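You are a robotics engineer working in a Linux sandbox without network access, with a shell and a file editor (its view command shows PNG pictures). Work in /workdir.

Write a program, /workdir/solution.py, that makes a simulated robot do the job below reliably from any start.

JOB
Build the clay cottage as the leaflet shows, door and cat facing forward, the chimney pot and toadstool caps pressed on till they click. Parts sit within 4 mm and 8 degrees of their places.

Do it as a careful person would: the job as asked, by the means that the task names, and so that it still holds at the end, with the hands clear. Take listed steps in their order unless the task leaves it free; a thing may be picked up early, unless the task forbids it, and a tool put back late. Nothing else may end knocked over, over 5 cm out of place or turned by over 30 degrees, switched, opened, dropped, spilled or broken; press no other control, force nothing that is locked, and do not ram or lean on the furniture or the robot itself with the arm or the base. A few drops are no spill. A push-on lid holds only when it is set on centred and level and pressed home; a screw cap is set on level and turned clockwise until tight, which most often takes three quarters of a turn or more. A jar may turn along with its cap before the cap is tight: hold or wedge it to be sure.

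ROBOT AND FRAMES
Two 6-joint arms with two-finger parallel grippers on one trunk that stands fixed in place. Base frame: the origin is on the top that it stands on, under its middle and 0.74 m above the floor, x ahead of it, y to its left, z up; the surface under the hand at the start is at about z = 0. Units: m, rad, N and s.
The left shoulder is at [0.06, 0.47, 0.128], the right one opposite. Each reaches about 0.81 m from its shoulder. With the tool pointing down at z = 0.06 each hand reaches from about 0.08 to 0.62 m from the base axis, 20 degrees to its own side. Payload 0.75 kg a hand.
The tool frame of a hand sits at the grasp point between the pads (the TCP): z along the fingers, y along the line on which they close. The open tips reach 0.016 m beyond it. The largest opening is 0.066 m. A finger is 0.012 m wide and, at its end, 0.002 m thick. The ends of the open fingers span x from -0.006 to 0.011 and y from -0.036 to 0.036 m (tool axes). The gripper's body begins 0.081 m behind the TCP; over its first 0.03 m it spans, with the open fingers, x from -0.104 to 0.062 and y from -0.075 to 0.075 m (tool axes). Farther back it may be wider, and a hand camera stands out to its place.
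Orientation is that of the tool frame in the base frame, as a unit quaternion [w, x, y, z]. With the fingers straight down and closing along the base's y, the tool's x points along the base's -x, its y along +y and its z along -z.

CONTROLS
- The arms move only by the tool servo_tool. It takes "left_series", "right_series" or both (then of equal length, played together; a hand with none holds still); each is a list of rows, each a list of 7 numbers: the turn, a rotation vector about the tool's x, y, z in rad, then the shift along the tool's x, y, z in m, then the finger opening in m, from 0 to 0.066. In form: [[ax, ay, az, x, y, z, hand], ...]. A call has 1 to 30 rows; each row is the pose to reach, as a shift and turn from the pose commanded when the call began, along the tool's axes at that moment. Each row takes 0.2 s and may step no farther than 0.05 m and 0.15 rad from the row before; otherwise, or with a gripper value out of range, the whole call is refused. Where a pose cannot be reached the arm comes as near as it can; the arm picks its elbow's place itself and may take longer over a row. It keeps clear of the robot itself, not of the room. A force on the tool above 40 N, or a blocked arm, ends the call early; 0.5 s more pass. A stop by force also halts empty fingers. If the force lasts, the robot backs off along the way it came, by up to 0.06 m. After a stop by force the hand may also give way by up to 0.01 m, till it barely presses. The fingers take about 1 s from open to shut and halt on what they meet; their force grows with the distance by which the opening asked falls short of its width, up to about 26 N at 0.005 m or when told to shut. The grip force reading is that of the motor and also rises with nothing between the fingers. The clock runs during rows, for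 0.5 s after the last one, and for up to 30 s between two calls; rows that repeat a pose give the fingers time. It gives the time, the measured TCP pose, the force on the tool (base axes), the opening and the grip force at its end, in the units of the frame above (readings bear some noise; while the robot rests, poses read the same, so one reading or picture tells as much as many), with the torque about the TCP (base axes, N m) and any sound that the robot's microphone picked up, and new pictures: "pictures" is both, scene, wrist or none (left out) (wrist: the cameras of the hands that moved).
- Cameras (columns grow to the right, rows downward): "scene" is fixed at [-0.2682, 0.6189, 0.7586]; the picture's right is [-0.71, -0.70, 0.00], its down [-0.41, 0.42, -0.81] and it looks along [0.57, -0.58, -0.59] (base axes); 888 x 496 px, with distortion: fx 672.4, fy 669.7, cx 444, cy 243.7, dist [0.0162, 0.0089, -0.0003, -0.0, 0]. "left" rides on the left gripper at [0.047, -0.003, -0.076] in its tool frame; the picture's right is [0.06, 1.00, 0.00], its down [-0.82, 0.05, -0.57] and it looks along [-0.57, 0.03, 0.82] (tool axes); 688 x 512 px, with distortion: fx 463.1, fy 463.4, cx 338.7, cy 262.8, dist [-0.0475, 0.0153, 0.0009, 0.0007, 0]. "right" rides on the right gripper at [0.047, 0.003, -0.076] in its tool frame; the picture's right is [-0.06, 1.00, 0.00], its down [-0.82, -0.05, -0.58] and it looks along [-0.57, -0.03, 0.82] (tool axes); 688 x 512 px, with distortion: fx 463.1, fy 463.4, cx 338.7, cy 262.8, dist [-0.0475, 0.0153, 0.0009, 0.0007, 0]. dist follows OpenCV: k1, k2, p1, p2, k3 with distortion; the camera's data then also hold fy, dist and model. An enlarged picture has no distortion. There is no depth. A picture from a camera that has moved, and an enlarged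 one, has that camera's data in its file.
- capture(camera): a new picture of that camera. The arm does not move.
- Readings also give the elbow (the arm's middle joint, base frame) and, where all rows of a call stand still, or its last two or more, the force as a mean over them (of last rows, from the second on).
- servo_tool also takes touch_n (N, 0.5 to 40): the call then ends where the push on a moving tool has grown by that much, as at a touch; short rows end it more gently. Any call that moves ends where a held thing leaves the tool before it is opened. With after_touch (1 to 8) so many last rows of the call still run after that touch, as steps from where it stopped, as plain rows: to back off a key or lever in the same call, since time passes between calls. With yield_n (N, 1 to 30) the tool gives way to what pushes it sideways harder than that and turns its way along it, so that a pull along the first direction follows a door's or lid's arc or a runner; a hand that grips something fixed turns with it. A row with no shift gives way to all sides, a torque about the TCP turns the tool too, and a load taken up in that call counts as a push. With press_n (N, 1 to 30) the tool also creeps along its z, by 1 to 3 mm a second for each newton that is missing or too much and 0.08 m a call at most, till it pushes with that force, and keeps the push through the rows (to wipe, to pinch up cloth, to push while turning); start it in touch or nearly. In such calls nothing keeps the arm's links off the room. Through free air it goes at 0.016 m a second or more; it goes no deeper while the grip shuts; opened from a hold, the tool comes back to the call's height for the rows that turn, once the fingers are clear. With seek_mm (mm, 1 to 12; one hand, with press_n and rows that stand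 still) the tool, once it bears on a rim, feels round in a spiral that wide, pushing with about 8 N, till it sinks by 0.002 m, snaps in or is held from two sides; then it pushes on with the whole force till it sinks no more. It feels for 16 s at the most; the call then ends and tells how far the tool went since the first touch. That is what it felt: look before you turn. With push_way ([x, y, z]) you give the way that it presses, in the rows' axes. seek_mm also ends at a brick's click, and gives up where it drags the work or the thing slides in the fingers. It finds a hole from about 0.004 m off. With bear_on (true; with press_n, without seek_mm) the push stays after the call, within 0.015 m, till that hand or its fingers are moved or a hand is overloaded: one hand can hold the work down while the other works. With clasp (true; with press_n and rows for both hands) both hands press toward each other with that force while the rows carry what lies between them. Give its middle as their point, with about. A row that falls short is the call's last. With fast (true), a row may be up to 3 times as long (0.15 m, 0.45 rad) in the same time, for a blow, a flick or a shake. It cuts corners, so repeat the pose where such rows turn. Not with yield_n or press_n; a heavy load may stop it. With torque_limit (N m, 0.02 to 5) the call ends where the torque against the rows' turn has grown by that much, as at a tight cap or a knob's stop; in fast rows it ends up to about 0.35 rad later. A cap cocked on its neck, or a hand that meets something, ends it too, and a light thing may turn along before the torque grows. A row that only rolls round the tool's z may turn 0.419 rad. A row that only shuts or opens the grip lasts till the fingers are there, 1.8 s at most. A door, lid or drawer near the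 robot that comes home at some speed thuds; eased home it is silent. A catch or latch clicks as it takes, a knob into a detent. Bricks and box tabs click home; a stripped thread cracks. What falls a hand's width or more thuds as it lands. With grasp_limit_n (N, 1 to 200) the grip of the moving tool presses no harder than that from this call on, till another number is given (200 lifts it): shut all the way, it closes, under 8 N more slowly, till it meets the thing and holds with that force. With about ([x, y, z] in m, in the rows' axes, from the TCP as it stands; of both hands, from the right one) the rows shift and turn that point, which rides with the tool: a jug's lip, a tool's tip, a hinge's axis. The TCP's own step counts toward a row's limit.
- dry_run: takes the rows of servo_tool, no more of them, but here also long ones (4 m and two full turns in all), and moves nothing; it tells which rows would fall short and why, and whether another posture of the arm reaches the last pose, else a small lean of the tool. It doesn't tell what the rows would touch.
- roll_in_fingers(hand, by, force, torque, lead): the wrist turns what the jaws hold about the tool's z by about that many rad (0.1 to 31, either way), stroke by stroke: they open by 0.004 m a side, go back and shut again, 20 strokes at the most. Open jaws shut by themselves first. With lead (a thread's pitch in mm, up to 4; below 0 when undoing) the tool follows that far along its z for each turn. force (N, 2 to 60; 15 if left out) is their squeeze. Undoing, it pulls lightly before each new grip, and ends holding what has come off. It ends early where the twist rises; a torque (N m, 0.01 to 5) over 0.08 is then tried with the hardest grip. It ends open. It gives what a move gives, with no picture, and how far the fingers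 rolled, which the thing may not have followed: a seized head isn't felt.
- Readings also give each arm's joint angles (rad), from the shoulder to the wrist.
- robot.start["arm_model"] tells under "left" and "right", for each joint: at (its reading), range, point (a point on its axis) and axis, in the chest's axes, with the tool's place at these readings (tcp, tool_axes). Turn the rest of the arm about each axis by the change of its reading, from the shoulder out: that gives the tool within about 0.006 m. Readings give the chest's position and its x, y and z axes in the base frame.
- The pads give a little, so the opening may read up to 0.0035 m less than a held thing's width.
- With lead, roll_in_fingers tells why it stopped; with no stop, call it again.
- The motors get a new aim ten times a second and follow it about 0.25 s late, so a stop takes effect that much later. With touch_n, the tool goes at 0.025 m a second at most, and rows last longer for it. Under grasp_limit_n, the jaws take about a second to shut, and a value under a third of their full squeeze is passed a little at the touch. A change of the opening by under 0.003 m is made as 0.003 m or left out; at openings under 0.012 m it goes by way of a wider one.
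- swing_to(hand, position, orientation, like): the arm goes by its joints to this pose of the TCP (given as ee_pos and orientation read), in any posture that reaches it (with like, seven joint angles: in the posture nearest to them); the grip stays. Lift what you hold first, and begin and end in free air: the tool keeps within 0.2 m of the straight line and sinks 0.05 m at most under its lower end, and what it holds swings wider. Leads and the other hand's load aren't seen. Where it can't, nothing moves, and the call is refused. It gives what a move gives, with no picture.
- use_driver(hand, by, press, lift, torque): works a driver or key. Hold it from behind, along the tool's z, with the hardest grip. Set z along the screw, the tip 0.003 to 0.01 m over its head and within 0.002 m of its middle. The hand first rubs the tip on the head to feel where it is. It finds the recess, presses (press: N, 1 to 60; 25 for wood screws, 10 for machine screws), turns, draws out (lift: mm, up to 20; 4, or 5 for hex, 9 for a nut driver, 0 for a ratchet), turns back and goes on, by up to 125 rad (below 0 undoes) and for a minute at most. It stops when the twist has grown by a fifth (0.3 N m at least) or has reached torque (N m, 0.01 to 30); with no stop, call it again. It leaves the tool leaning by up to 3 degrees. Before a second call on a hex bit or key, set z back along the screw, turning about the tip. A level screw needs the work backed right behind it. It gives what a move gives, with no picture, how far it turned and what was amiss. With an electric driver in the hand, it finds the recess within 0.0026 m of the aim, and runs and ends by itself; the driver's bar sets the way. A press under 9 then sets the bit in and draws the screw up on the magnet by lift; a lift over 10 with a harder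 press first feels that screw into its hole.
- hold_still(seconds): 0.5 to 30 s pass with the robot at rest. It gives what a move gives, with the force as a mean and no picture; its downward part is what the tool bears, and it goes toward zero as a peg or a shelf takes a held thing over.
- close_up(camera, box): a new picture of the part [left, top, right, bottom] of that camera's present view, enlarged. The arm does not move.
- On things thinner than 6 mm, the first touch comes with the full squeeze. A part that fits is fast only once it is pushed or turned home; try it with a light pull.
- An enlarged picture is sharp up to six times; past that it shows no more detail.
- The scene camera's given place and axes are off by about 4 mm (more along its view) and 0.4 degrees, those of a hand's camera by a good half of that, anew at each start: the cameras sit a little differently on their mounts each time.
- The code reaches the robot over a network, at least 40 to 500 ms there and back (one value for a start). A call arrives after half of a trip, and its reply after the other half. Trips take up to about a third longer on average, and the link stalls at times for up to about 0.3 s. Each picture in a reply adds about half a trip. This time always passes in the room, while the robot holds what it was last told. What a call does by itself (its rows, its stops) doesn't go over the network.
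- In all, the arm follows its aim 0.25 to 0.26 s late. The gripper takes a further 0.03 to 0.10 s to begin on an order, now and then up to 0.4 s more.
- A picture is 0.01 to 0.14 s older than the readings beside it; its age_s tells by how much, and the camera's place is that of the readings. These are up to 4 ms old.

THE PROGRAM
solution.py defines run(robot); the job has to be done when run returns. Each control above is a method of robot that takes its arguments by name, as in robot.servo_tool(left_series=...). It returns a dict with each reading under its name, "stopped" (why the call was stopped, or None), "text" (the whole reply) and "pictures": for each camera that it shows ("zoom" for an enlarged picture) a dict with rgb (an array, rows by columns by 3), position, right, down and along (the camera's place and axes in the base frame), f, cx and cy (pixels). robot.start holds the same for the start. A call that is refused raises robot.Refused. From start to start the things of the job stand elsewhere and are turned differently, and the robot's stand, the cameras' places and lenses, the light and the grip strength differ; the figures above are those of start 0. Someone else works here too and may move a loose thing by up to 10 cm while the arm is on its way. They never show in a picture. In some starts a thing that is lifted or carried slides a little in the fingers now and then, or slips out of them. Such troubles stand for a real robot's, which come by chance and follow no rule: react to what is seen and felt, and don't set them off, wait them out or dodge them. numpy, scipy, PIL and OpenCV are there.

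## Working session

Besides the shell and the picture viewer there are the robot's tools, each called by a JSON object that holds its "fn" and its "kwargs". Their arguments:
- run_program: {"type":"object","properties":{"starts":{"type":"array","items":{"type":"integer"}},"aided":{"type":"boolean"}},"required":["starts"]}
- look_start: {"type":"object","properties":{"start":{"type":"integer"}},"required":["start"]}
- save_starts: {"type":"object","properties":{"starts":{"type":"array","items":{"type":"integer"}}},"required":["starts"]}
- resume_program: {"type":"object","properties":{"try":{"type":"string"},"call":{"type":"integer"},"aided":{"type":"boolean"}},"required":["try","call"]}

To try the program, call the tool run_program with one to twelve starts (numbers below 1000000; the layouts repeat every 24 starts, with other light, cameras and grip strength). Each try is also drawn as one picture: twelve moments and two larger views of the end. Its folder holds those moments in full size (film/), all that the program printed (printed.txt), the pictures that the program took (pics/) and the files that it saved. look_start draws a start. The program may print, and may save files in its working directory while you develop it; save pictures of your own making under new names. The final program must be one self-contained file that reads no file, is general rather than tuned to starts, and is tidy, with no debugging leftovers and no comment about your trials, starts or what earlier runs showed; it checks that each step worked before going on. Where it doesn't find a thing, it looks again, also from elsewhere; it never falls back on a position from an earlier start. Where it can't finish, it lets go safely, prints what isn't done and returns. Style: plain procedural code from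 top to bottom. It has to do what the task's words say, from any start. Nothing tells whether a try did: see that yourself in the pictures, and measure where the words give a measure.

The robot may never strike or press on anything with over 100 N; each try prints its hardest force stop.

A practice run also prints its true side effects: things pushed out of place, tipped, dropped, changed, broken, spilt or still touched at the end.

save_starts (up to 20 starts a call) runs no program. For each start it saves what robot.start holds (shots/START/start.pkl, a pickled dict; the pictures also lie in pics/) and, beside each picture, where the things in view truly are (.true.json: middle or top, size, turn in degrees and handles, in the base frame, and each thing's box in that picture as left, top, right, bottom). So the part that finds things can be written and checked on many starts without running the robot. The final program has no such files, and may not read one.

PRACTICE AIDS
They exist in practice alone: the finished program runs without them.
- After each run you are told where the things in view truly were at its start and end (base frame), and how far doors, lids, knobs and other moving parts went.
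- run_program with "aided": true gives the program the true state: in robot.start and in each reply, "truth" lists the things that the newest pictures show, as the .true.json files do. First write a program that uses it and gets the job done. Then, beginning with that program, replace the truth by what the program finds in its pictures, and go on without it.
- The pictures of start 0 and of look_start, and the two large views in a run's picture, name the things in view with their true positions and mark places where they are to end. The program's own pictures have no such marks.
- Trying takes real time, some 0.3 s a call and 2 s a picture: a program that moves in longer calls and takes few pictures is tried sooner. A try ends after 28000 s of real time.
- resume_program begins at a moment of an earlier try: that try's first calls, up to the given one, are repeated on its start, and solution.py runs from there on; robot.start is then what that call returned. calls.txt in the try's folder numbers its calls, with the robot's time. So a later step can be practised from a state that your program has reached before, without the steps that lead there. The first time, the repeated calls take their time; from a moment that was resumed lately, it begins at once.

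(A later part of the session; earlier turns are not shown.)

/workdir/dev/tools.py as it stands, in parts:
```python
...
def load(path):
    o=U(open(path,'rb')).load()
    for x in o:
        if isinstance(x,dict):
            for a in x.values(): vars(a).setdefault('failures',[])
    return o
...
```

{"fn": "run_program", "kwargs": {"starts": [112,113,114,115,116,119,120,121,122,123]}}

```text
start 112: the program ran to its end; ended at 1499 s after 823 calls; force stops 0; side effects: none; picture: runs/055_start112/film.png
truly, at the start (base frame, m): cottage lawn middle [0.261, -0.157, 0.008], turned 145.0 degrees; battery tea light middle [0.428, 0.13, 0.018], turned -36.0 degrees; blue door wall middle [0.265, 0.004, 0.039], turned 0.0 degrees; window wall middle [0.265, 0.039, 0.039], turned 0.0 degrees; window wall middle [0.265, 0.073, 0.039], turned 0.0 degrees; window wall middle [0.265, 0.107, 0.039], turned 0.0 degrees; corner log middle [0.246, -0.346, 0.039], turned -90.0 degrees; corner log middle [0.246, -0.39, 0.039], turned -90.0 degrees; corner log middle [0.294, -0.346, 0.039], turned -90.0 degrees; corner log middle [0.294, -0.39, 0.039], turned -90.0 degrees; cottage roof middle [0.379, 0.243, 0.028], turned 61.0 degrees; toadstool stem middle [0.218, -0.48, 0.023], turned -46.0 degrees; toadstool stem middle [0.441, -0.084, 0.023], turned 175.0 degrees; picket fence middle [0.265, 0.175, 0.024], turned 0.0 degrees; picket fence middle [0.265, 0.141, 0.024], turned 0.0 degrees; cat figure middle [0.437, -0.17, 0.026], turned -85.0 degrees
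truly, at the end (base frame, m): cottage lawn middle [0.261, -0.157, 0.008], turned 145.0 degrees; blue door wall middle [0.294, -0.153, 0.039], turned 145.0 degrees; window wall middle [0.243, -0.163, 0.039], turned 55.0 degrees; corner log middle [0.323, -0.174, 0.039], turned -155.0 degrees; corner log middle [0.222, -0.192, 0.039], turned -82.0 degrees; corner log middle [0.264, -0.134, 0.039], turned -107.0 degrees; cottage roof middle [0.272, -0.184, 0.094], turned 145.0 degrees; toadstool stem middle [0.2, -0.119, 0.028], turned 71.0 degrees; toadstool stem middle [0.183, -0.164, 0.028], turned 102.0 degrees; picket fence middle [0.283, -0.097, 0.024], turned -35.0 degrees; picket fence middle [0.35, -0.144, 0.024], turned 145.0 degrees; cat figure middle [0.234, -0.076, 0.031], turned 146.0 degrees; chimney pot middle [0.225, -0.187, 0.12], turned -166.0 degrees; toadstool cap middle [0.2, -0.119, 0.052], turned 164.0 degrees; toadstool cap middle [0.183, -0.164, 0.052], turned 18.0 degrees; orange t-shirt middle [0.338, 0.535, 0.022], its own corners (two of the hem, then the upper outer ends) [[0.388, 0.558, 0.003], [0.334, 0.529, 0.002], [0.306, 0.597, 0.001], [0.382, 0.42, 0.002]], the middle of its top edge [0.293, 0.5, 0.002], 22% lying open
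Trying again, because the wall may have slid in the fingers
Trying again, because the cap may have slid in the fingers
The cottage is built.

start 113: the program ran to its end; ended at 1226 s after 722 calls; force stops 0; side effects: none; picture: runs/055_start113/film.png
truly, at the start (base frame, m): cottage lawn middle [0.178, -0.155, 0.008], turned 71.0 degrees; battery tea light middle [0.394, 0.147, 0.018], turned -118.0 degrees; blue door wall middle [0.265, 0.004, 0.039], turned 0.0 degrees; window wall middle [0.265, 0.039, 0.039], turned 0.0 degrees; window wall middle [0.265, 0.073, 0.039], turned 0.0 degrees; window wall middle [0.265, 0.107, 0.039], turned 0.0 degrees; corner log middle [0.246, -0.346, 0.039], turned -90.0 degrees; corner log middle [0.246, -0.39, 0.039], turned -90.0 degrees; corner log middle [0.294, -0.346, 0.039], turned -90.0 degrees; corner log middle [0.294, -0.39, 0.039], turned -90.0 degrees; cottage roof middle [0.429, -0.195, 0.028], turned -84.0 degrees; toadstool stem middle [0.521, -0.451, 0.023], turned -94.0 degrees; toadstool stem middle [0.297, -0.316, 0.023], turned -134.0 degrees; picket fence middle [0.265, 0.175, 0.024], turned 0.0 degrees; picket fence middle [0.265, 0.141, 0.024], turned 0.0 degrees; cat figure middle [0.383, -0.442, 0.026], turned -75.0 degrees
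truly, at the end (base frame, m): cottage lawn middle [0.178, -0.155, 0.008], turned 71.0 degrees; battery tea light middle [0.157, -0.174, 0.023], turned -94.0 degrees; blue door wall middle [0.191, -0.186, 0.039], turned 71.0 degrees; window wall middle [0.122, -0.163, 0.039], turned 71.0 degrees; window wall middle [0.145, -0.208, 0.039], turned 161.0 degrees; window wall middle [0.167, -0.14, 0.039], turned 161.0 degrees; corner log middle [0.11, -0.196, 0.039], turned -33.0 degrees; corner log middle [0.179, -0.22, 0.039], turned -79.0 degrees; corner log middle [0.134, -0.129, 0.039], turned -65.0 degrees; corner log middle [0.202, -0.152, 0.039], turned -139.0 degrees; cottage roof middle [0.156, -0.174, 0.094], turned 71.0 degrees; toadstool stem middle [0.15, -0.083, 0.028], turned 98.0 degrees; toadstool stem middle [0.197, -0.086, 0.028], turned -178.0 degrees; picket fence middle [0.242, -0.16, 0.024], turned 71.0 degrees; cat figure middle [0.248, -0.107, 0.031], turned 71.0 degrees; chimney pot middle [0.139, -0.131, 0.12], turned 179.0 degrees
The cottage is built.

start 114: the program ran to its end; ended at 1355 s after 725 calls; force stops 0; side effects: none; picture: runs/055_start114/film.png
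truly, at the start (base frame, m): cottage lawn middle [0.242, -0.224, 0.008], turned 7.0 degrees; battery tea light middle [0.29, -0.088, 0.018], turned -15.0 degrees; blue door wall middle [0.265, 0.004, 0.039], turned 0.0 degrees; window wall middle [0.265, 0.039, 0.039], turned 0.0 degrees; window wall middle [0.265, 0.073, 0.039], turned 0.0 degrees; window wall middle [0.265, 0.107, 0.039], turned 0.0 degrees; corner log middle [0.246, -0.346, 0.039], turned -90.0 degrees; corner log middle [0.246, -0.39, 0.039], turned -90.0 degrees; corner log middle [0.294, -0.346, 0.039], turned -90.0 degrees; corner log middle [0.294, -0.39, 0.039], turned -90.0 degrees; cottage roof middle [0.408, 0.013, 0.028], turned -86.0 degrees; toadstool stem middle [0.44, -0.302, 0.023], turned 8.0 degrees; toadstool stem middle [0.194, -0.466, 0.023], turned 15.0 degrees; picket fence middle [0.265, 0.175, 0.024], turned 0.0 degrees; picket fence middle [0.265, 0.141, 0.024], turned 0.0 degrees; cat figure middle [0.445, -0.508, 0.026], turned -80.0 degrees
truly, at the end (base frame, m): cottage lawn middle [0.242, -0.224, 0.008], turned 7.0 degrees; battery tea light middle [0.216, -0.212, 0.023], turned -41.0 degrees; blue door wall middle [0.219, -0.249, 0.039], turned 7.0 degrees; window wall middle [0.211, -0.176, 0.039], turned 7.0 degrees; window wall middle [0.18, -0.216, 0.039], turned 97.0 degrees; window wall middle [0.251, -0.208, 0.039], turned 97.0 degrees; corner log middle [0.176, -0.18, 0.039], turned -38.0 degrees; corner log middle [0.184, -0.252, 0.039], turned -114.0 degrees; corner log middle [0.247, -0.172, 0.039], turned -69.0 degrees; cottage roof middle [0.216, -0.213, 0.094], turned 7.0 degrees; toadstool stem middle [0.296, -0.168, 0.028], turned -86.0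 degrees; toadstool stem middle [0.313, -0.211, 0.028], turned -37.0 degrees; picket fence middle [0.266, -0.284, 0.024], turned 7.0 degrees; picket fence middle [0.184, -0.293, 0.024], turned 7.0 degrees; cat figure middle [0.316, -0.266, 0.031], turned 7.0 degrees; chimney pot middle [0.248, -0.179, 0.12], turned 156.0 degrees
The cottage is built.

start 115: the program ran to its end; ended at 1398 s after 778 calls; force stops 0; side effects: none; picture: runs/055_start115/film.png
truly, at the start (base frame, m): cottage lawn middle [0.241, -0.121, 0.008], turned -86.0 degrees; battery tea light middle [0.395, 0.002, 0.018], turned 65.0 degrees; blue door wall middle [0.215, 0.054, 0.039], turned 0.0 degrees; window wall middle [0.215, 0.089, 0.039], turned 0.0 degrees; window wall middle [0.215, 0.123, 0.039], turned 0.0 degrees; window wall middle [0.215, 0.157, 0.039], turned 0.0 degrees; corner log middle [0.196, -0.296, 0.039], turned -90.0 degrees; corner log middle [0.196, -0.34, 0.039], turned -90.0 degrees; corner log middle [0.244, -0.296, 0.039], turned -90.0 degrees; corner log middle [0.244, -0.34, 0.039], turned -90.0 degrees; cottage roof middle [0.479, 0.24, 0.028], turned 43.0 degrees; toadstool stem middle [0.128, -0.184, 0.023], turned 177.0 degrees; toadstool stem middle [0.131, -0.361, 0.023], turned 19.0 degrees; picket fence middle [0.215, 0.225, 0.024], turned 0.0 degrees; picket fence middle [0.215, 0.191, 0.024], turned 0.0 degrees; cat figure middle [0.423, -0.172, 0.026], turned 122.0 degrees
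truly, at the end (base frame, m): cottage lawn middle [0.241, -0.121, 0.008], turned -86.0 degrees; battery tea light middle [0.254, -0.095, 0.023], turned 128.0 degrees; blue door wall middle [0.217, -0.097, 0.039], turned -86.0 degrees; window wall middle [0.291, -0.093, 0.039], turned -86.0 degrees; window wall middle [0.252, -0.059, 0.039], turned 4.0 degrees; window wall middle [0.257, -0.131, 0.039], turned 4.0 degrees; corner log middle [0.289, -0.057, 0.039], turned -41.0 degrees; corner log middle [0.216, -0.061, 0.039], turned -131.0 degrees; corner log middle [0.221, -0.134, 0.039], turned -117.0 degrees; cottage roof middle [0.255, -0.095, 0.094], turned -86.0 degrees; picket fence middle [0.18, -0.141, 0.024], turned -86.0 degrees; picket fence middle [0.175, -0.059, 0.024], turned -86.0 degrees; cat figure middle [0.195, -0.192, 0.031], turned -85.0 degrees; chimney pot middle [0.287, -0.129, 0.12], turned -73.0 degrees; toadstool cap middle [0.25, -0.192, 0.052], turned 165.0 degrees; toadstool cap middle [0.295, -0.177, 0.052], turned -37.0 degrees
Trying again, because the wall may have slid in the fingers
Trying again, because the cat may have slid in the fingers
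The cottage is built.

start 116: the program ran to its end; ended at 1124 s after 673 calls; force stops 0; side effects: none; picture: runs/055_start116/film.png
truly, at the start (base frame, m): cottage lawn middle [0.266, -0.171, 0.008], turned -89.0 degrees; battery tea light middle [0.102, -0.162, 0.018], turned 154.0 degrees; blue door wall middle [0.215, 0.004, 0.039], turned 0.0 degrees; window wall middle [0.215, 0.039, 0.039], turned 0.0 degrees; window wall middle [0.215, 0.073, 0.039], turned 0.0 degrees; window wall middle [0.215, 0.107, 0.039], turned 0.0 degrees; corner log middle [0.196, -0.346, 0.039], turned -90.0 degrees; corner log middle [0.196, -0.39, 0.039], turned -90.0 degrees; corner log middle [0.244, -0.346, 0.039], turned -90.0 degrees; corner log middle [0.244, -0.39, 0.039], turned -90.0 degrees; cottage roof middle [0.333, 0.087, 0.028], turned 168.0 degrees; toadstool stem middle [0.385, -0.248, 0.023], turned 79.0 degrees; toadstool stem middle [0.134, -0.046, 0.023], turned 119.0 degrees; picket fence middle [0.215, 0.175, 0.024], turned 0.0 degrees; picket fence middle [0.215, 0.141, 0.024], turned 0.0 degrees; cat figure middle [0.324, -0.489, 0.026], turned 137.0 degrees
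truly, at the end (base frame, m): cottage lawn middle [0.266, -0.171, 0.008], turned -89.0 degrees; blue door wall middle [0.244, -0.147, 0.039], turned -89.0 degrees; window wall middle [0.28, -0.11, 0.039], turned 1.0 degrees; corner log middle [0.316, -0.109, 0.039], turned -43.0 degrees; corner log middle [0.244, -0.111, 0.039], turned -134.0 degrees; corner log middle [0.245, -0.183, 0.039], turned -119.0 degrees; cottage roof middle [0.28, -0.145, 0.094], turned -89.0 degrees; toadstool stem middle [0.271, -0.243, 0.028], turned 89.0 degrees; toadstool stem middle [0.317, -0.23, 0.028], turned -145.0 degrees; picket fence middle [0.204, -0.189, 0.024], turned -89.0 degrees; picket fence middle [0.203, -0.101, 0.03], turned -90.0 degrees; cat figure middle [0.217, -0.24, 0.031], turned -89.0 degrees; chimney pot middle [0.311, -0.181, 0.12], turned -73.0 degrees; toadstool cap middle [0.271, -0.243, 0.052], turned -125.0 degrees; toadstool cap middle [0.317, -0.23, 0.052], turned -134.0 degrees; orange t-shirt middle [0.288, 0.535, 0.022], its own corners (two of the hem, then the upper outer ends) [[0.338, 0.558, 0.003], [0.284, 0.529, 0.002], [0.256, 0.597, 0.001], [0.332, 0.42, 0.002]], the middle of its top edge [0.243, 0.5, 0.002], 22% lying open
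The cottage is built.

start 119: the program ran to its end; ended at 1403 s after 813 calls; force stops 0; side effects: none; picture: runs/055_start119/film.png
truly, at the start (base frame, m): cottage lawn middle [0.311, -0.096, 0.008], turned -63.0 degrees; battery tea light middle [0.398, 0.242, 0.018], turned 164.0 degrees; blue door wall middle [0.215, 0.054, 0.039], turned 0.0 degrees; window wall middle [0.215, 0.089, 0.039], turned 0.0 degrees; window wall middle [0.215, 0.123, 0.039], turned 0.0 degrees; window wall middle [0.215, 0.157, 0.039], turned 0.0 degrees; corner log middle [0.196, -0.296, 0.039], turned -90.0 degrees; corner log middle [0.196, -0.34, 0.039], turned -90.0 degrees; corner log middle [0.244, -0.296, 0.039], turned -90.0 degrees; corner log middle [0.244, -0.34, 0.039], turned -90.0 degrees; cottage roof middle [0.363, 0.106, 0.028], turned 11.0 degrees; toadstool stem middle [0.041, -0.307, 0.023], turned 170.0 degrees; toadstool stem middle [0.167, -0.203, 0.023], turned 140.0 degrees; picket fence middle [0.215, 0.225, 0.024], turned 0.0 degrees; picket fence middle [0.215, 0.191, 0.024], turned 0.0 degrees; cat figure middle [0.436, -0.451, 0.026], turned -179.0 degrees
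truly, at the end (base frame, m): cottage lawn middle [0.311, -0.096, 0.008], turned -63.0 degrees; battery tea light middle [0.313, -0.066, 0.023], turned 59.0 degrees; blue door wall middle [0.28, -0.084, 0.039], turned -63.0 degrees; window wall middle [0.297, -0.034, 0.039], turned 27.0 degrees; corner log middle [0.329, -0.018, 0.039], turned -33.0 degrees; corner log middle [0.265, -0.05, 0.039], turned -108.0 degrees; cottage roof middle [0.312, -0.066, 0.094], turned -64.0 degrees; picket fence middle [0.263, -0.137, 0.024], turned -64.0 degrees; picket fence middle [0.226, -0.064, 0.024], turned -64.0 degrees; cat figure middle [0.296, -0.179, 0.031], turned -63.0 degrees; chimney pot middle [0.355, -0.085, 0.12], turned -39.0 degrees; toadstool cap middle [0.347, -0.158, 0.052], turned -156.0 degrees; orange t-shirt middle [0.288, 0.585, 0.022], its own corners (two of the hem, then the upper outer ends) [[0.338, 0.609, 0.003], [0.284, 0.579, 0.002], [0.255, 0.647, 0.001], [0.332, 0.47, 0.002]], the middle of its top edge [0.243, 0.55, 0.002], 22% lying open; button box middle [0.275, -0.651, 0.014], turned -85.0 degrees; magnet box middle [0.18, -0.651, 0.015], turned -94.0 degrees; address label middle [0.42, -0.706, 0.075], turned -90.0 degrees
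The cottage is built.

start 120: the program ran to its end; ended at 1315 s after 752 calls; force stops 0; side effects: none; picture: runs/055_start120/film.png
truly, at the start (base frame, m): cottage lawn middle [0.162, -0.131, 0.008], turned 13.0 degrees; battery tea light middle [0.14, 0.02, 0.018], turned 72.0 degrees; blue door wall middle [0.215, 0.004, 0.039], turned 0.0 degrees; window wall middle [0.215, 0.039, 0.039], turned 0.0 degrees; window wall middle [0.215, 0.073, 0.039], turned 0.0 degrees; window wall middle [0.215, 0.107, 0.039], turned 0.0 degrees; corner log middle [0.196, -0.346, 0.039], turned -90.0 degrees; corner log middle [0.196, -0.39, 0.039], turned -90.0 degrees; corner log middle [0.244, -0.346, 0.039], turned -90.0 degrees; corner log middle [0.244, -0.39, 0.039], turned -90.0 degrees; cottage roof middle [0.383, 0.071, 0.028], turned -69.0 degrees; toadstool stem middle [0.392, -0.391, 0.023], turned 164.0 degrees; toadstool stem middle [0.221, -0.26, 0.023], turned 39.0 degrees; picket fence middle [0.215, 0.175, 0.024], turned 0.0 degrees; picket fence middle [0.215, 0.141, 0.024], turned 0.0 degrees; cat figure middle [0.329, -0.238, 0.026], turned 105.0 degrees
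truly, at the end (base frame, m): cottage lawn middle [0.162, -0.131, 0.008], turned 13.0 degrees; window wall middle [0.126, -0.088, 0.039], turned 13.0 degrees; corner log middle [0.091, -0.096, 0.039], turned 12.0 degrees; corner log middle [0.161, -0.08, 0.039], turned -62.0 degrees; corner log middle [0.178, -0.15, 0.039], turned -122.0 degrees; cottage roof middle [0.134, -0.124, 0.094], turned 13.0 degrees; toadstool stem middle [0.209, -0.069, 0.028], turned -100.0 degrees; toadstool stem middle [0.231, -0.111, 0.028], turned 64.0 degrees; picket fence middle [0.112, -0.207, 0.024], turned 13.0 degrees; cat figure middle [0.24, -0.165, 0.031], turned 13.0 degrees; chimney pot middle [0.162, -0.086, 0.12], turned 61.0 degrees; toadstool cap middle [0.209, -0.069, 0.052], turned -102.0 degrees; toadstool cap middle [0.231, -0.111, 0.052], turned -64.0 degrees; orange t-shirt middle [0.288, 0.535, 0.022], its own corners (two of the hem, then the upper outer ends) [[0.338, 0.559, 0.003], [0.284, 0.529, 0.002], [0.256, 0.597, 0.001], [0.332, 0.42, 0.002]], the middle of its top edge [0.243, 0.5, 0.002], 22% lying open; button box middle [0.275, -0.701, 0.014], turned -85.0 degrees; magnet box middle [0.18, -0.701, 0.015], turned -94.0 degrees
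Trying again, because the door may have slid in the fingers
Trying again, because the right hand was stopped: stopped (right hand): the held thing left the tool; the commanded pose is now the measured one
Trying again, because the roof has left the fingers
Trying again, because the fence may have slid in the fingers
The cottage is built.

start 121: the program ran to its end; ended at 1112 s after 724 calls; force stops 0; side effects: none; picture: runs/055_start121/film.png
truly, at the start (base frame, m): cottage lawn middle [0.335, -0.113, 0.008], turned -101.0 degrees; battery tea light middle [0.099, 0.131, 0.018], turned 47.0 degrees; blue door wall middle [0.215, 0.054, 0.039], turned 0.0 degrees; window wall middle [0.215, 0.089, 0.039], turned 0.0 degrees; window wall middle [0.215, 0.123, 0.039], turned 0.0 degrees; window wall middle [0.215, 0.157, 0.039], turned 0.0 degrees; corner log middle [0.196, -0.296, 0.039], turned -90.0 degrees; corner log middle [0.196, -0.34, 0.039], turned -90.0 degrees; corner log middle [0.244, -0.296, 0.039], turned -90.0 degrees; corner log middle [0.244, -0.34, 0.039], turned -90.0 degrees; cottage roof middle [0.35, 0.252, 0.028], turned 146.0 degrees; toadstool stem middle [0.329, -0.249, 0.023], turned 116.0 degrees; toadstool stem middle [0.255, -0.444, 0.023], turned -103.0 degrees; picket fence middle [0.215, 0.225, 0.024], turned 0.0 degrees; picket fence middle [0.215, 0.191, 0.024], turned 0.0 degrees; cat figure middle [0.021, -0.147, 0.026], turned 128.0 degrees
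truly, at the end (base frame, m): cottage lawn middle [0.335, -0.113, 0.008], turned -101.0 degrees; blue door wall middle [0.317, -0.084, 0.039], turned -101.0 degrees; window wall middle [0.361, -0.056, 0.039], turned -11.0 degrees; corner log middle [0.396, -0.063, 0.039], turned -26.0 degrees; corner log middle [0.326, -0.048, 0.039], turned -146.0 degrees; corner log middle [0.312, -0.119, 0.039], turned -131.0 degrees; cottage roof middle [0.354, -0.091, 0.094], turned -101.0 degrees; toadstool stem middle [0.325, -0.184, 0.028], turned -106.0 degrees; picket fence middle [0.271, -0.116, 0.024], turned 79.0 degrees; picket fence middle [0.286, -0.035, 0.024], turned -101.0 degrees; cat figure middle [0.272, -0.169, 0.031], turned -101.0 degrees; chimney pot middle [0.376, -0.132, 0.12], turned -70.0 degrees; toadstool cap middle [0.325, -0.184, 0.052], turned 98.0 degrees; toadstool cap middle [0.373, -0.181, 0.052], turned 85.0 degrees; button box middle [0.275, -0.651, 0.014], turned -85.0 degrees; magnet box middle [0.18, -0.651, 0.015], turned -94.0 degrees
The cottage is built.

start 122: the program ran to its end; ended at 1165 s after 758 calls; force stops 0; side effects: none; picture: runs/055_start122/film.png
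truly, at the start (base frame, m): cottage lawn middle [0.267, -0.117, 0.008], turned -86.0 degrees; battery tea light middle [0.349, 0.201, 0.018], turned 86.0 degrees; blue door wall middle [0.215, 0.054, 0.039], turned 0.0 degrees; window wall middle [0.215, 0.089, 0.039], turned 0.0 degrees; window wall middle [0.215, 0.123, 0.039], turned 0.0 degrees; window wall middle [0.215, 0.157, 0.039], turned 0.0 degrees; corner log middle [0.196, -0.296, 0.039], turned -90.0 degrees; corner log middle [0.196, -0.34, 0.039], turned -90.0 degrees; corner log middle [0.244, -0.296, 0.039], turned -90.0 degrees; corner log middle [0.244, -0.34, 0.039], turned -90.0 degrees; cottage roof middle [0.355, 0.062, 0.028], turned -78.0 degrees; toadstool stem middle [-0.01, -0.246, 0.023], turned 115.0 degrees; toadstool stem middle [0.406, -0.224, 0.023], turned -111.0 degrees; picket fence middle [0.215, 0.225, 0.024], turned 0.0 degrees; picket fence middle [0.215, 0.191, 0.024], turned 0.0 degrees; cat figure middle [0.331, -0.32, 0.026], turned -19.0 degrees
truly, at the end (base frame, m): cottage lawn middle [0.267, -0.117, 0.008], turned -86.0 degrees; battery tea light middle [0.28, -0.09, 0.023], turned -50.0 degrees; blue door wall middle [0.243, -0.093, 0.039], turned -86.0 degrees; window wall middle [0.316, -0.089, 0.039], turned -86.0 degrees; window wall middle [0.277, -0.055, 0.039], turned 4.0 degrees; window wall middle [0.282, -0.127, 0.039], turned 4.0 degrees; corner log middle [0.313, -0.053, 0.039], turned -42.0 degrees; corner log middle [0.242, -0.057, 0.039], turned -131.0 degrees; corner log middle [0.246, -0.129, 0.039], turned -116.0 degrees; cottage roof middle [0.281, -0.09, 0.094], turned -86.0 degrees; picket fence middle [0.205, -0.137, 0.024], turned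 -86.0 degrees; picket fence middle [0.201, -0.055, 0.024], turned -87.0 degrees; cat figure middle [0.22, -0.188, 0.031], turned -86.0 degrees; chimney pot middle [0.313, -0.124, 0.12], turned 91.0 degrees; toadstool cap middle [0.275, -0.189, 0.052], turned -62.0 degrees; toadstool cap middle [0.32, -0.173, 0.052], turned 147.0 degrees
The cottage is built.

start 123: the program ran to its end; ended at 1207 s after 732 calls; force stops 0; side effects: none; picture: runs/055_start123/film.png
truly, at the start (base frame, m): cottage lawn middle [0.295, -0.11, 0.008], turned -7.0 degrees; battery tea light middle [0.423, 0.264, 0.018], turned 67.0 degrees; blue door wall middle [0.265, 0.054, 0.039], turned 0.0 degrees; window wall middle [0.265, 0.089, 0.039], turned 0.0 degrees; window wall middle [0.265, 0.123, 0.039], turned 0.0 degrees; window wall middle [0.265, 0.157, 0.039], turned 0.0 degrees; corner log middle [0.246, -0.296, 0.039], turned -90.0 degrees; corner log middle [0.246, -0.34, 0.039], turned -90.0 degrees; corner log middle [0.294, -0.296, 0.039], turned -90.0 degrees; corner log middle [0.294, -0.34, 0.039], turned -90.0 degrees; cottage roof middle [0.38, 0.072, 0.028], turned -100.0 degrees; toadstool stem middle [0.447, -0.392, 0.023], turned 143.0 degrees; toadstool stem middle [0.355, -0.256, 0.023], turned -140.0 degrees; picket fence middle [0.265, 0.225, 0.024], turned 0.0 degrees; picket fence middle [0.265, 0.191, 0.024], turned 0.0 degrees; cat figure middle [0.061, -0.252, 0.026], turned -126.0 degrees
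truly, at the end (base frame, m): cottage lawn middle [0.295, -0.109, 0.008], turned -7.0 degrees; battery tea light middle [0.273, -0.091, 0.023], turned 26.0 degrees; blue door wall middle [0.267, -0.128, 0.039], turned -7.0 degrees; window wall middle [0.276, -0.055, 0.039], turned -7.0 degrees; window wall middle [0.307, -0.096, 0.039], turned -97.0 degrees; corner log middle [0.241, -0.051, 0.039], turned 23.0 degrees; corner log middle [0.312, -0.06, 0.039], turned -83.0 degrees; cottage roof middle [0.272, -0.091, 0.094], turned -7.0 degrees; toadstool stem middle [0.36, -0.067, 0.028], turned 8.0 degrees; toadstool stem middle [0.367, -0.115, 0.028], turned -105.0 degrees; picket fence middle [0.303, -0.173, 0.024], turned -7.0 degrees; picket fence middle [0.222, -0.162, 0.024], turned -7.0 degrees; cat figure middle [0.356, -0.168, 0.031], turned -7.0 degrees; chimney pot middle [0.312, -0.066, 0.12], turned 67.0 degrees; toadstool cap middle [0.367, -0.115, 0.052], turned -14.0 degrees; toadstool cap middle [0.36, -0.067, 0.052], turned 13.0 degrees
Trying again, because the roof may have slid in the fingers
Trying again, because the roof may have slid in the fingers
Trying again, because the fence may have slid in the fingers
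The cottage is built.
```

```bash
cd /workdir; tail -42 runs/055_start116/calls.txt | tr '\n' ';'; echo; cat > /tmp/crop.py <<'E'
import sys,glob,os,cv2,numpy as np
d,a,b,out=sys.argv[1],int(sys.argv[2]),int(sys.argv[3]),sys.argv[4]
fs=sorted(glob.glob('/workdir/runs/'+d+'/pics/*.png'),key=lambda f:int(os.path.basename(f).split('_')[0]))[a:b or None]; t=[]
for k,f in enumerate(fs):
    im=cv2.imread(f)[0:330,120:560].copy(); cv2.putText(im,os.path.basename(f)[:-4],(3,15),0,.6,(0,0,255),2); t.append(im)
t+=[np.zeros_like(t[0])]*(-len(t)%4)
cv2.imwrite(out,np.vstack([np.hstack(t[i:i+4]) for i in range(0,len(t),4)]),[1,92])
E
python3 /tmp/crop.py 055_start116 -12 0 /tmp/a.jpg; grep -n "fence" src/2_shapes.py
```

```text
632 1056.0 s servo_tool;633 1057.7 s servo_tool;634 1059.2 s servo_tool;635 1060.9 s servo_tool;636 1062.6 s servo_tool;637 1063.6 s servo_tool;638 1065.5 s servo_tool;639 1067.1 s servo_tool;640 1068.2 s servo_tool;641 1069.1 s servo_tool;642 1072.3 s swing_to;643 1073.1 s servo_tool;644 1074.5 s servo_tool;645 1075.8 s servo_tool;646 1077.5 s servo_tool;647 1079.3 s servo_tool;648 1080.9 s servo_tool;649 1082.8 s servo_tool;650 1084.2 s servo_tool;651 1085.1 s servo_tool;652 1086.7 s swing_to;653 1091.7 s swing_to;654 1092.6 s swing_to;655 1093.4 s servo_tool;656 1095.2 s servo_tool;657 1097.1 s servo_tool;658 1097.9 s servo_tool;659 1100.0 s servo_tool;660 1101.5 s servo_tool;661 1103.7 s servo_tool;662 1105.4 s servo_tool;663 1106.8 s servo_tool;664 1107.9 s servo_tool;665 1109.8 s servo_tool;666 1111.3 s servo_tool;667 1112.4 s servo_tool;668 1113.2 s servo_tool;669 1116.4 s swing_to;670 1117.3 s servo_tool;671 1120.5 s swing_to;672 1121.4 s servo_tool;673 1124.0 s swing_to;
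136:    fence = [solid(block(0, 0, 0, 12.7, 44, 6, 0.5), "white"), solid(block(0, 0, 22.4, 29.2, 40, 3), "white")]
137:    fence += [solid(block(x, 0, 12, 38, 7.7, 5.3, 0.6), "white") for x in (-18, -6, 6, 18)]
154:    lawn_holes += [hole("fence", x, -62, 0, [44.8, 6.8], "green") for x in (-66, 16)]
155:    rack_holes = [hole(holds, 0, 34.3 * (k - 2.5), 0, [46.5 if holds == "fence" else 54.5, 8.5], "wood")
156:                  for k, holds in enumerate(("door", "wall", "wall", "wall", "fence", "fence"))]
177:        "fence": kind(fence, "white", 2),
```

View /tmp/a.jpg

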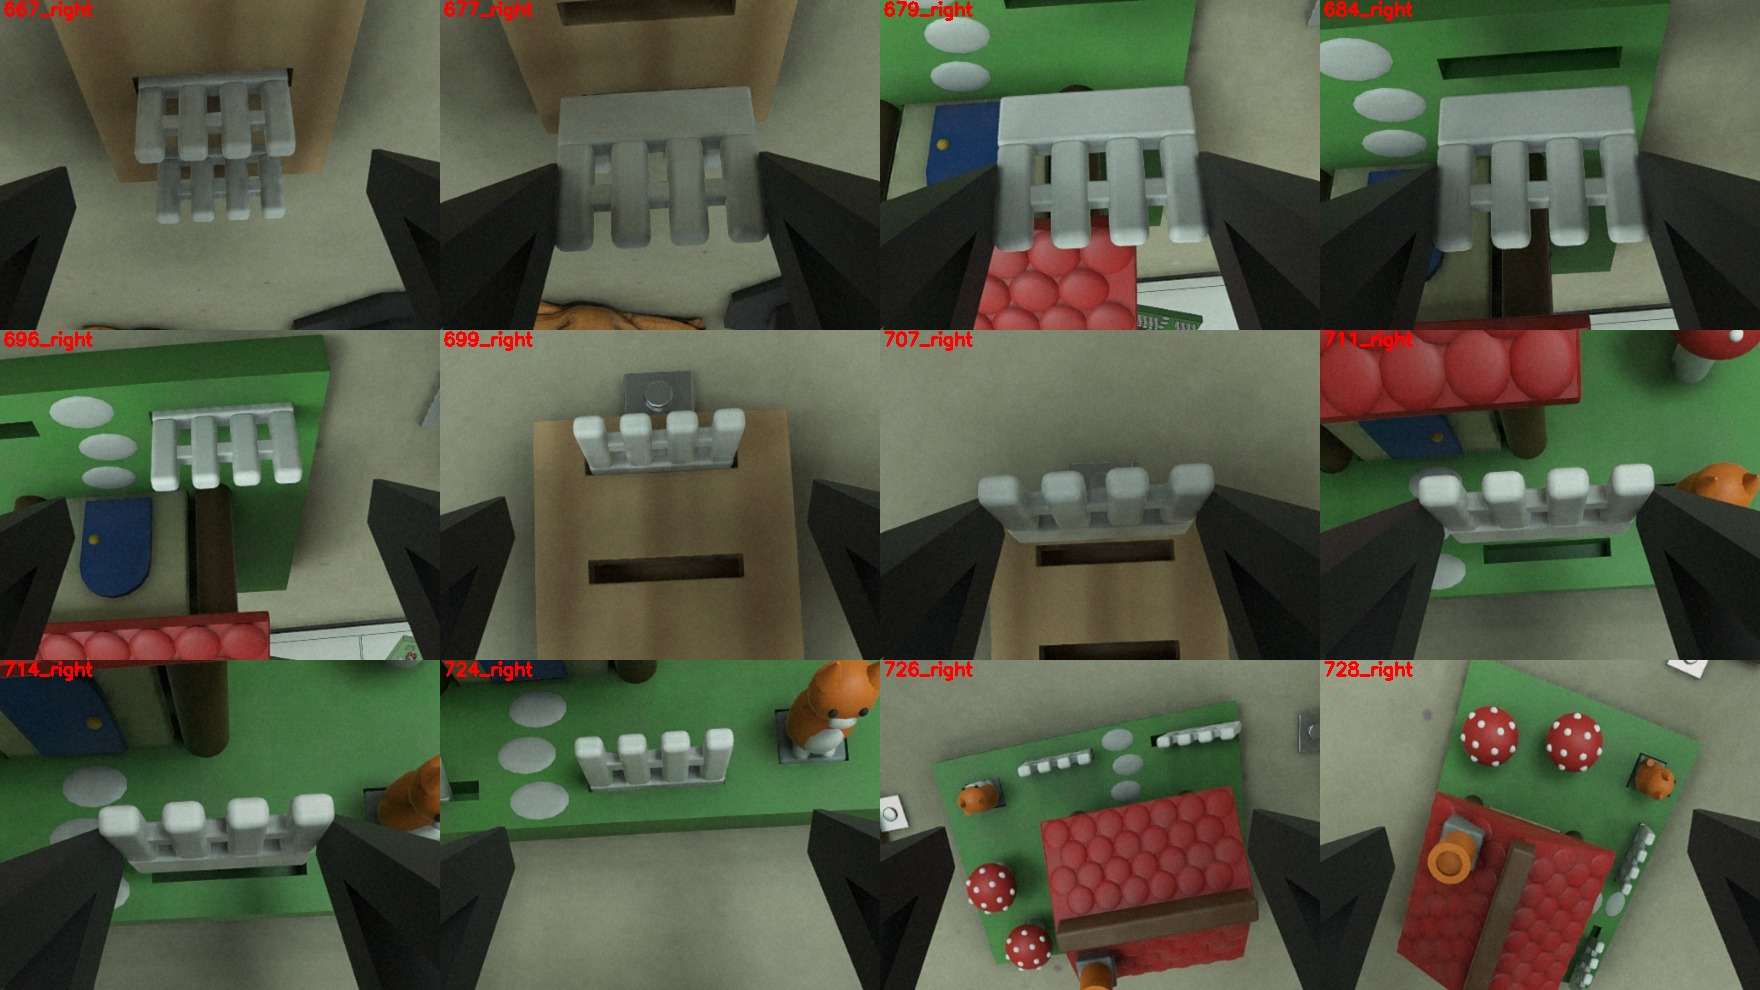

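```bash
cd /workdir/runs/055_start116; python3 - <<'E'
import cv2,numpy as np,json
P=lambda n:cv2.imread('pics/%s_right.png'%n)
g=lambda im:(255*(im/255.)**.7).astype(np.uint8)
z=lambda im,x,y:cv2.resize(im[y:y+128,x:x+172],(688,512),interpolation=cv2.INTER_CUBIC)
cv2.imwrite('/tmp/a.jpg',np.vstack([np.hstack([g(P(711)),g(P(714)),g(P(724))]),np.hstack([g(z(P(726),340,10)),g(z(P(728),290,230)),g(P(696))])]),[1,92])
for n in (696,699,707,711,714,724):
    j=json.load(open('pics/%d_right.json'%n)); print(n,np.round(j['position'],3),np.round(j['along'],2),np.round(j['right'],2))
E
ls film; sed -n 612,660p calls.txt | grep -n swing
```

```text
696 [ 0.108 -0.114  0.125] [ 0.93 -0.05 -0.37] [0.05 1.   0.  ]
699 [0.219 0.122 0.146] [-0.04  0.01 -1.  ] [ 1.   -0.02 -0.04]
707 [0.221 0.149 0.162] [-0.04  0.01 -1.  ] [ 1.   -0.02 -0.04]
711 [ 0.192 -0.195  0.182] [ 0.13  0.   -0.99] [-0.05 -1.   -0.01]
714 [ 0.192 -0.194  0.154] [ 0.14  0.01 -0.99] [-0.04 -1.   -0.01]
724 [ 0.16  -0.197  0.169] [ 0.14  0.01 -0.99] [-0.04 -1.   -0.01]
00_0s.png
01_35s.png
02_95s.png
03_136s.png
04_193s.png
05_270s.png
06_372s.png
07_513s.png
08_704s.png
09_825s.png
10_964s.png
11_1124s.png
12:623 1041.9 s swing_to
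31:642 1072.3 s swing_to
41:652 1086.7 s swing_to
42:653 1091.7 s swing_to
43:654 1092.6 s swing_to
```

View /tmp/a.jpg

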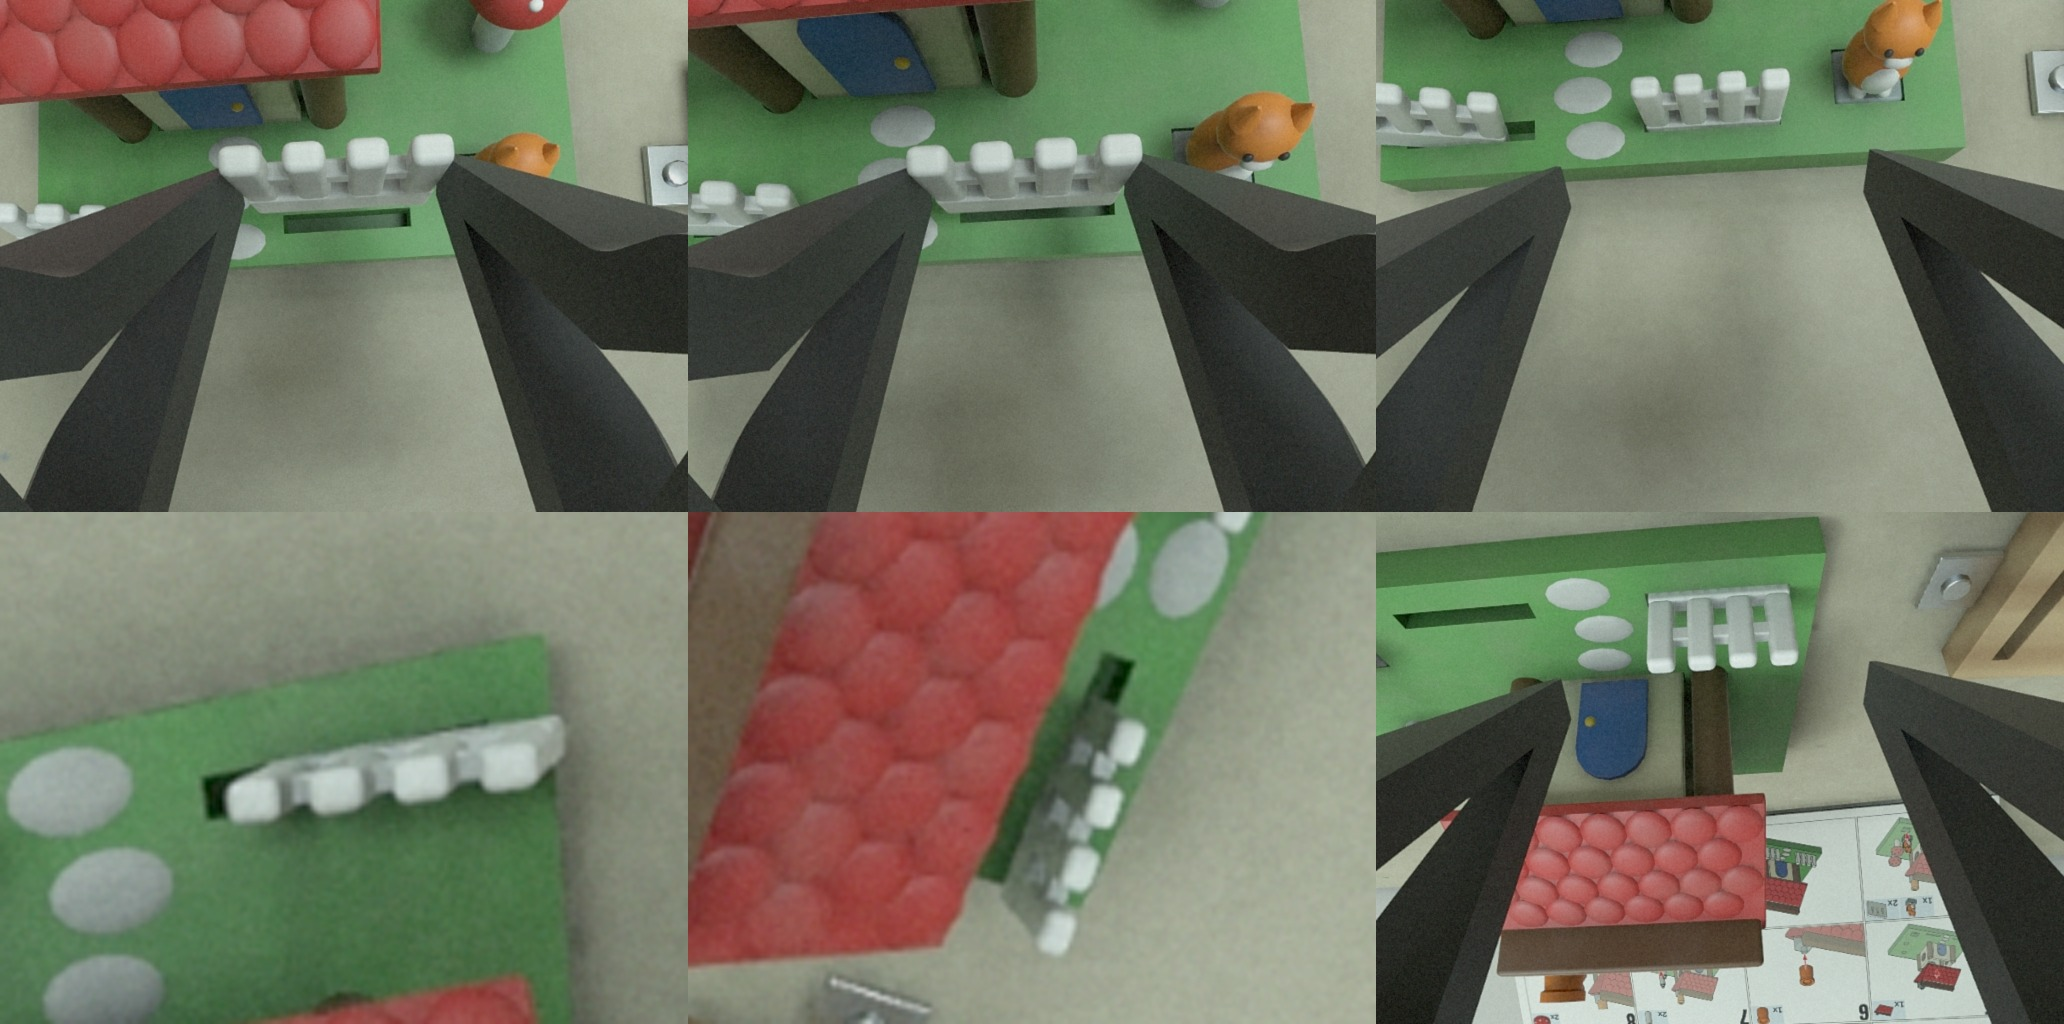

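```bash
cd /workdir; cat > solution.py <<'E'
def run(robot):
    s=robot.start
    print(s["clock"], s["right_joint angles"], s["right_ee_pos"], s["right_orientation"], s["right_grip_width"])
    robot.capture(camera="scene")
    robot.close_up(camera="scene", box=[330,180,630,350])
E
```

```text
(no output)
```

{"fn": "resume_program", "kwargs": {"try": "055_start116", "call": 642}}

```text
start 116: the program ran to its end; ended at 1073 s after 2 calls; force stops 0; side effects: none; picture: runs/056_start116/film.png
truly, at the start (base frame, m): cottage lawn middle [0.266, -0.171, 0.008], turned -89.0 degrees; battery tea light middle [0.102, -0.162, 0.018], turned 154.0 degrees; blue door wall middle [0.215, 0.004, 0.039], turned 0.0 degrees; window wall middle [0.215, 0.039, 0.039], turned 0.0 degrees; window wall middle [0.215, 0.073, 0.039], turned 0.0 degrees; window wall middle [0.215, 0.107, 0.039], turned 0.0 degrees; corner log middle [0.196, -0.346, 0.039], turned -90.0 degrees; corner log middle [0.196, -0.39, 0.039], turned -90.0 degrees; corner log middle [0.244, -0.346, 0.039], turned -90.0 degrees; corner log middle [0.244, -0.39, 0.039], turned -90.0 degrees; cottage roof middle [0.333, 0.087, 0.028], turned 168.0 degrees; toadstool stem middle [0.385, -0.248, 0.023], turned 79.0 degrees; toadstool stem middle [0.134, -0.046, 0.023], turned 119.0 degrees; picket fence middle [0.215, 0.175, 0.024], turned 0.0 degrees; picket fence middle [0.215, 0.141, 0.024], turned 0.0 degrees; cat figure middle [0.324, -0.489, 0.026], turned 137.0 degrees
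truly, at the end (base frame, m): cottage lawn middle [0.266, -0.171, 0.008], turned -89.0 degrees; blue door wall middle [0.244, -0.147, 0.039], turned -89.0 degrees; window wall middle [0.28, -0.11, 0.039], turned 1.0 degrees; corner log middle [0.316, -0.109, 0.039], turned -43.0 degrees; corner log middle [0.244, -0.111, 0.039], turned -134.0 degrees; corner log middle [0.245, -0.183, 0.039], turned -119.0 degrees; cottage roof middle [0.28, -0.145, 0.094], turned -89.0 degrees; toadstool stem middle [0.271, -0.243, 0.028], turned 89.0 degrees; picket fence middle [0.215, 0.175, 0.024], turned 0.0 degrees; picket fence middle [0.203, -0.106, 0.024], turned -89.0 degrees; cat figure middle [0.217, -0.24, 0.031], turned -89.0 degrees; chimney pot middle [0.311, -0.181, 0.12], turned -73.0 degrees; toadstool cap middle [0.271, -0.243, 0.052], turned -125.0 degrees; orange t-shirt middle [0.288, 0.535, 0.022], its own corners (two of the hem, then the upper outer ends) [[0.338, 0.558, 0.003], [0.284, 0.529, 0.002], [0.256, 0.597, 0.001], [0.332, 0.42, 0.002]], the middle of its top edge [0.243, 0.5, 0.002], 22% lying open; clay cottage leaflet middle [0.548, -0.09, 0.133], turned -83.0 degrees
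1072.3 [1.248, 0.646, 0.0, 1.312, 0.365, 0.621, 2.552] [0.2158, 0.1267, 0.0569] [-0.223, 0.663, 0.682, 0.212] 0.066
```

{"fn": "resume_program", "kwargs": {"try": "055_start116", "call": 652}}

```text
start 116: the program ran to its end; ended at 1087 s after 2 calls; force stops 0; side effects: cot fence0 is still touched; picture: runs/057_start116/film.png
truly, at the start (base frame, m): cottage lawn middle [0.266, -0.171, 0.008], turned -89.0 degrees; battery tea light middle [0.102, -0.162, 0.018], turned 154.0 degrees; blue door wall middle [0.215, 0.004, 0.039], turned 0.0 degrees; window wall middle [0.215, 0.039, 0.039], turned 0.0 degrees; window wall middle [0.215, 0.073, 0.039], turned 0.0 degrees; window wall middle [0.215, 0.107, 0.039], turned 0.0 degrees; corner log middle [0.196, -0.346, 0.039], turned -90.0 degrees; corner log middle [0.196, -0.39, 0.039], turned -90.0 degrees; corner log middle [0.244, -0.346, 0.039], turned -90.0 degrees; corner log middle [0.244, -0.39, 0.039], turned -90.0 degrees; cottage roof middle [0.333, 0.087, 0.028], turned 168.0 degrees; toadstool stem middle [0.385, -0.248, 0.023], turned 79.0 degrees; toadstool stem middle [0.134, -0.046, 0.023], turned 119.0 degrees; picket fence middle [0.215, 0.175, 0.024], turned 0.0 degrees; picket fence middle [0.215, 0.141, 0.024], turned 0.0 degrees; cat figure middle [0.324, -0.489, 0.026], turned 137.0 degrees
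truly, at the end (base frame, m): cottage lawn middle [0.266, -0.171, 0.008], turned -89.0 degrees; blue door wall middle [0.244, -0.147, 0.039], turned -89.0 degrees; window wall middle [0.28, -0.11, 0.039], turned 1.0 degrees; corner log middle [0.316, -0.109, 0.039], turned -43.0 degrees; corner log middle [0.244, -0.111, 0.039], turned -134.0 degrees; corner log middle [0.245, -0.183, 0.039], turned -119.0 degrees; cottage roof middle [0.28, -0.145, 0.094], turned -89.0 degrees; toadstool stem middle [0.271, -0.243, 0.028], turned 89.0 degrees; picket fence middle [0.214, 0.175, 0.083], turned 1.0 degrees; picket fence middle [0.203, -0.106, 0.024], turned -89.0 degrees; cat figure middle [0.217, -0.24, 0.031], turned -89.0 degrees; toadstool cap middle [0.271, -0.243, 0.052], turned -125.0 degrees; toadstool cap middle [0.317, -0.23, 0.052], turned -134.0 degrees; orange t-shirt middle [0.288, 0.535, 0.022], its own corners (two of the hem, then the upper outer ends) [[0.338, 0.558, 0.003], [0.284, 0.529, 0.002], [0.256, 0.597, 0.001], [0.332, 0.42, 0.002]], the middle of its top edge [0.243, 0.5, 0.002], 22% lying open; clay cottage leaflet middle [0.548, -0.09, 0.133], turned -83.0 degrees
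1086.7 [1.262, 0.71, 0.0, 1.093, 0.284, 0.777, 2.662] [0.2178, 0.1522, 0.0849] [-0.219, 0.666, 0.682, 0.208] 0.0431
```

{"fn": "resume_program", "kwargs": {"try": "055_start116", "call": 653}}

```text
start 116: the program ran to its end; ended at 1092 s after 2 calls; force stops 0; side effects: cot fence0 is still touched; picture: runs/058_start116/film.png
truly, at the start (base frame, m): cottage lawn middle [0.266, -0.171, 0.008], turned -89.0 degrees; battery tea light middle [0.102, -0.162, 0.018], turned 154.0 degrees; blue door wall middle [0.215, 0.004, 0.039], turned 0.0 degrees; window wall middle [0.215, 0.039, 0.039], turned 0.0 degrees; window wall middle [0.215, 0.073, 0.039], turned 0.0 degrees; window wall middle [0.215, 0.107, 0.039], turned 0.0 degrees; corner log middle [0.196, -0.346, 0.039], turned -90.0 degrees; corner log middle [0.196, -0.39, 0.039], turned -90.0 degrees; corner log middle [0.244, -0.346, 0.039], turned -90.0 degrees; corner log middle [0.244, -0.39, 0.039], turned -90.0 degrees; cottage roof middle [0.333, 0.087, 0.028], turned 168.0 degrees; toadstool stem middle [0.385, -0.248, 0.023], turned 79.0 degrees; toadstool stem middle [0.134, -0.046, 0.023], turned 119.0 degrees; picket fence middle [0.215, 0.175, 0.024], turned 0.0 degrees; picket fence middle [0.215, 0.141, 0.024], turned 0.0 degrees; cat figure middle [0.324, -0.489, 0.026], turned 137.0 degrees
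truly, at the end (base frame, m): cottage lawn middle [0.266, -0.171, 0.008], turned -89.0 degrees; blue door wall middle [0.244, -0.147, 0.039], turned -89.0 degrees; window wall middle [0.28, -0.11, 0.039], turned 1.0 degrees; corner log middle [0.316, -0.109, 0.039], turned -43.0 degrees; corner log middle [0.244, -0.111, 0.039], turned -134.0 degrees; corner log middle [0.245, -0.183, 0.039], turned -119.0 degrees; cottage roof middle [0.28, -0.145, 0.094], turned -89.0 degrees; toadstool stem middle [0.271, -0.243, 0.028], turned 89.0 degrees; picket fence middle [0.203, -0.189, 0.088], turned -89.0 degrees; picket fence middle [0.204, -0.101, 0.03], turned -90.0 degrees; cat figure middle [0.217, -0.24, 0.031], turned -89.0 degrees; chimney pot middle [0.311, -0.181, 0.12], turned -73.0 degrees; toadstool cap middle [0.271, -0.243, 0.052], turned -125.0 degrees; toadstool cap middle [0.317, -0.23, 0.052], turned -134.0 degrees; orange t-shirt middle [0.288, 0.535, 0.022], its own corners (two of the hem, then the upper outer ends) [[0.338, 0.558, 0.003], [0.284, 0.529, 0.002], [0.256, 0.597, 0.001], [0.332, 0.42, 0.002]], the middle of its top edge [0.243, 0.5, 0.002], 22% lying open; clay cottage leaflet middle [0.548, -0.09, 0.133], turned -83.0 degrees
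1091.7 [1.522, -0.07, 0.0, 2.272, -0.843, 1.121, -1.162] [0.208, -0.197, 0.1065] [0.02, 0.933, -0.002, 0.36] 0.0431
```

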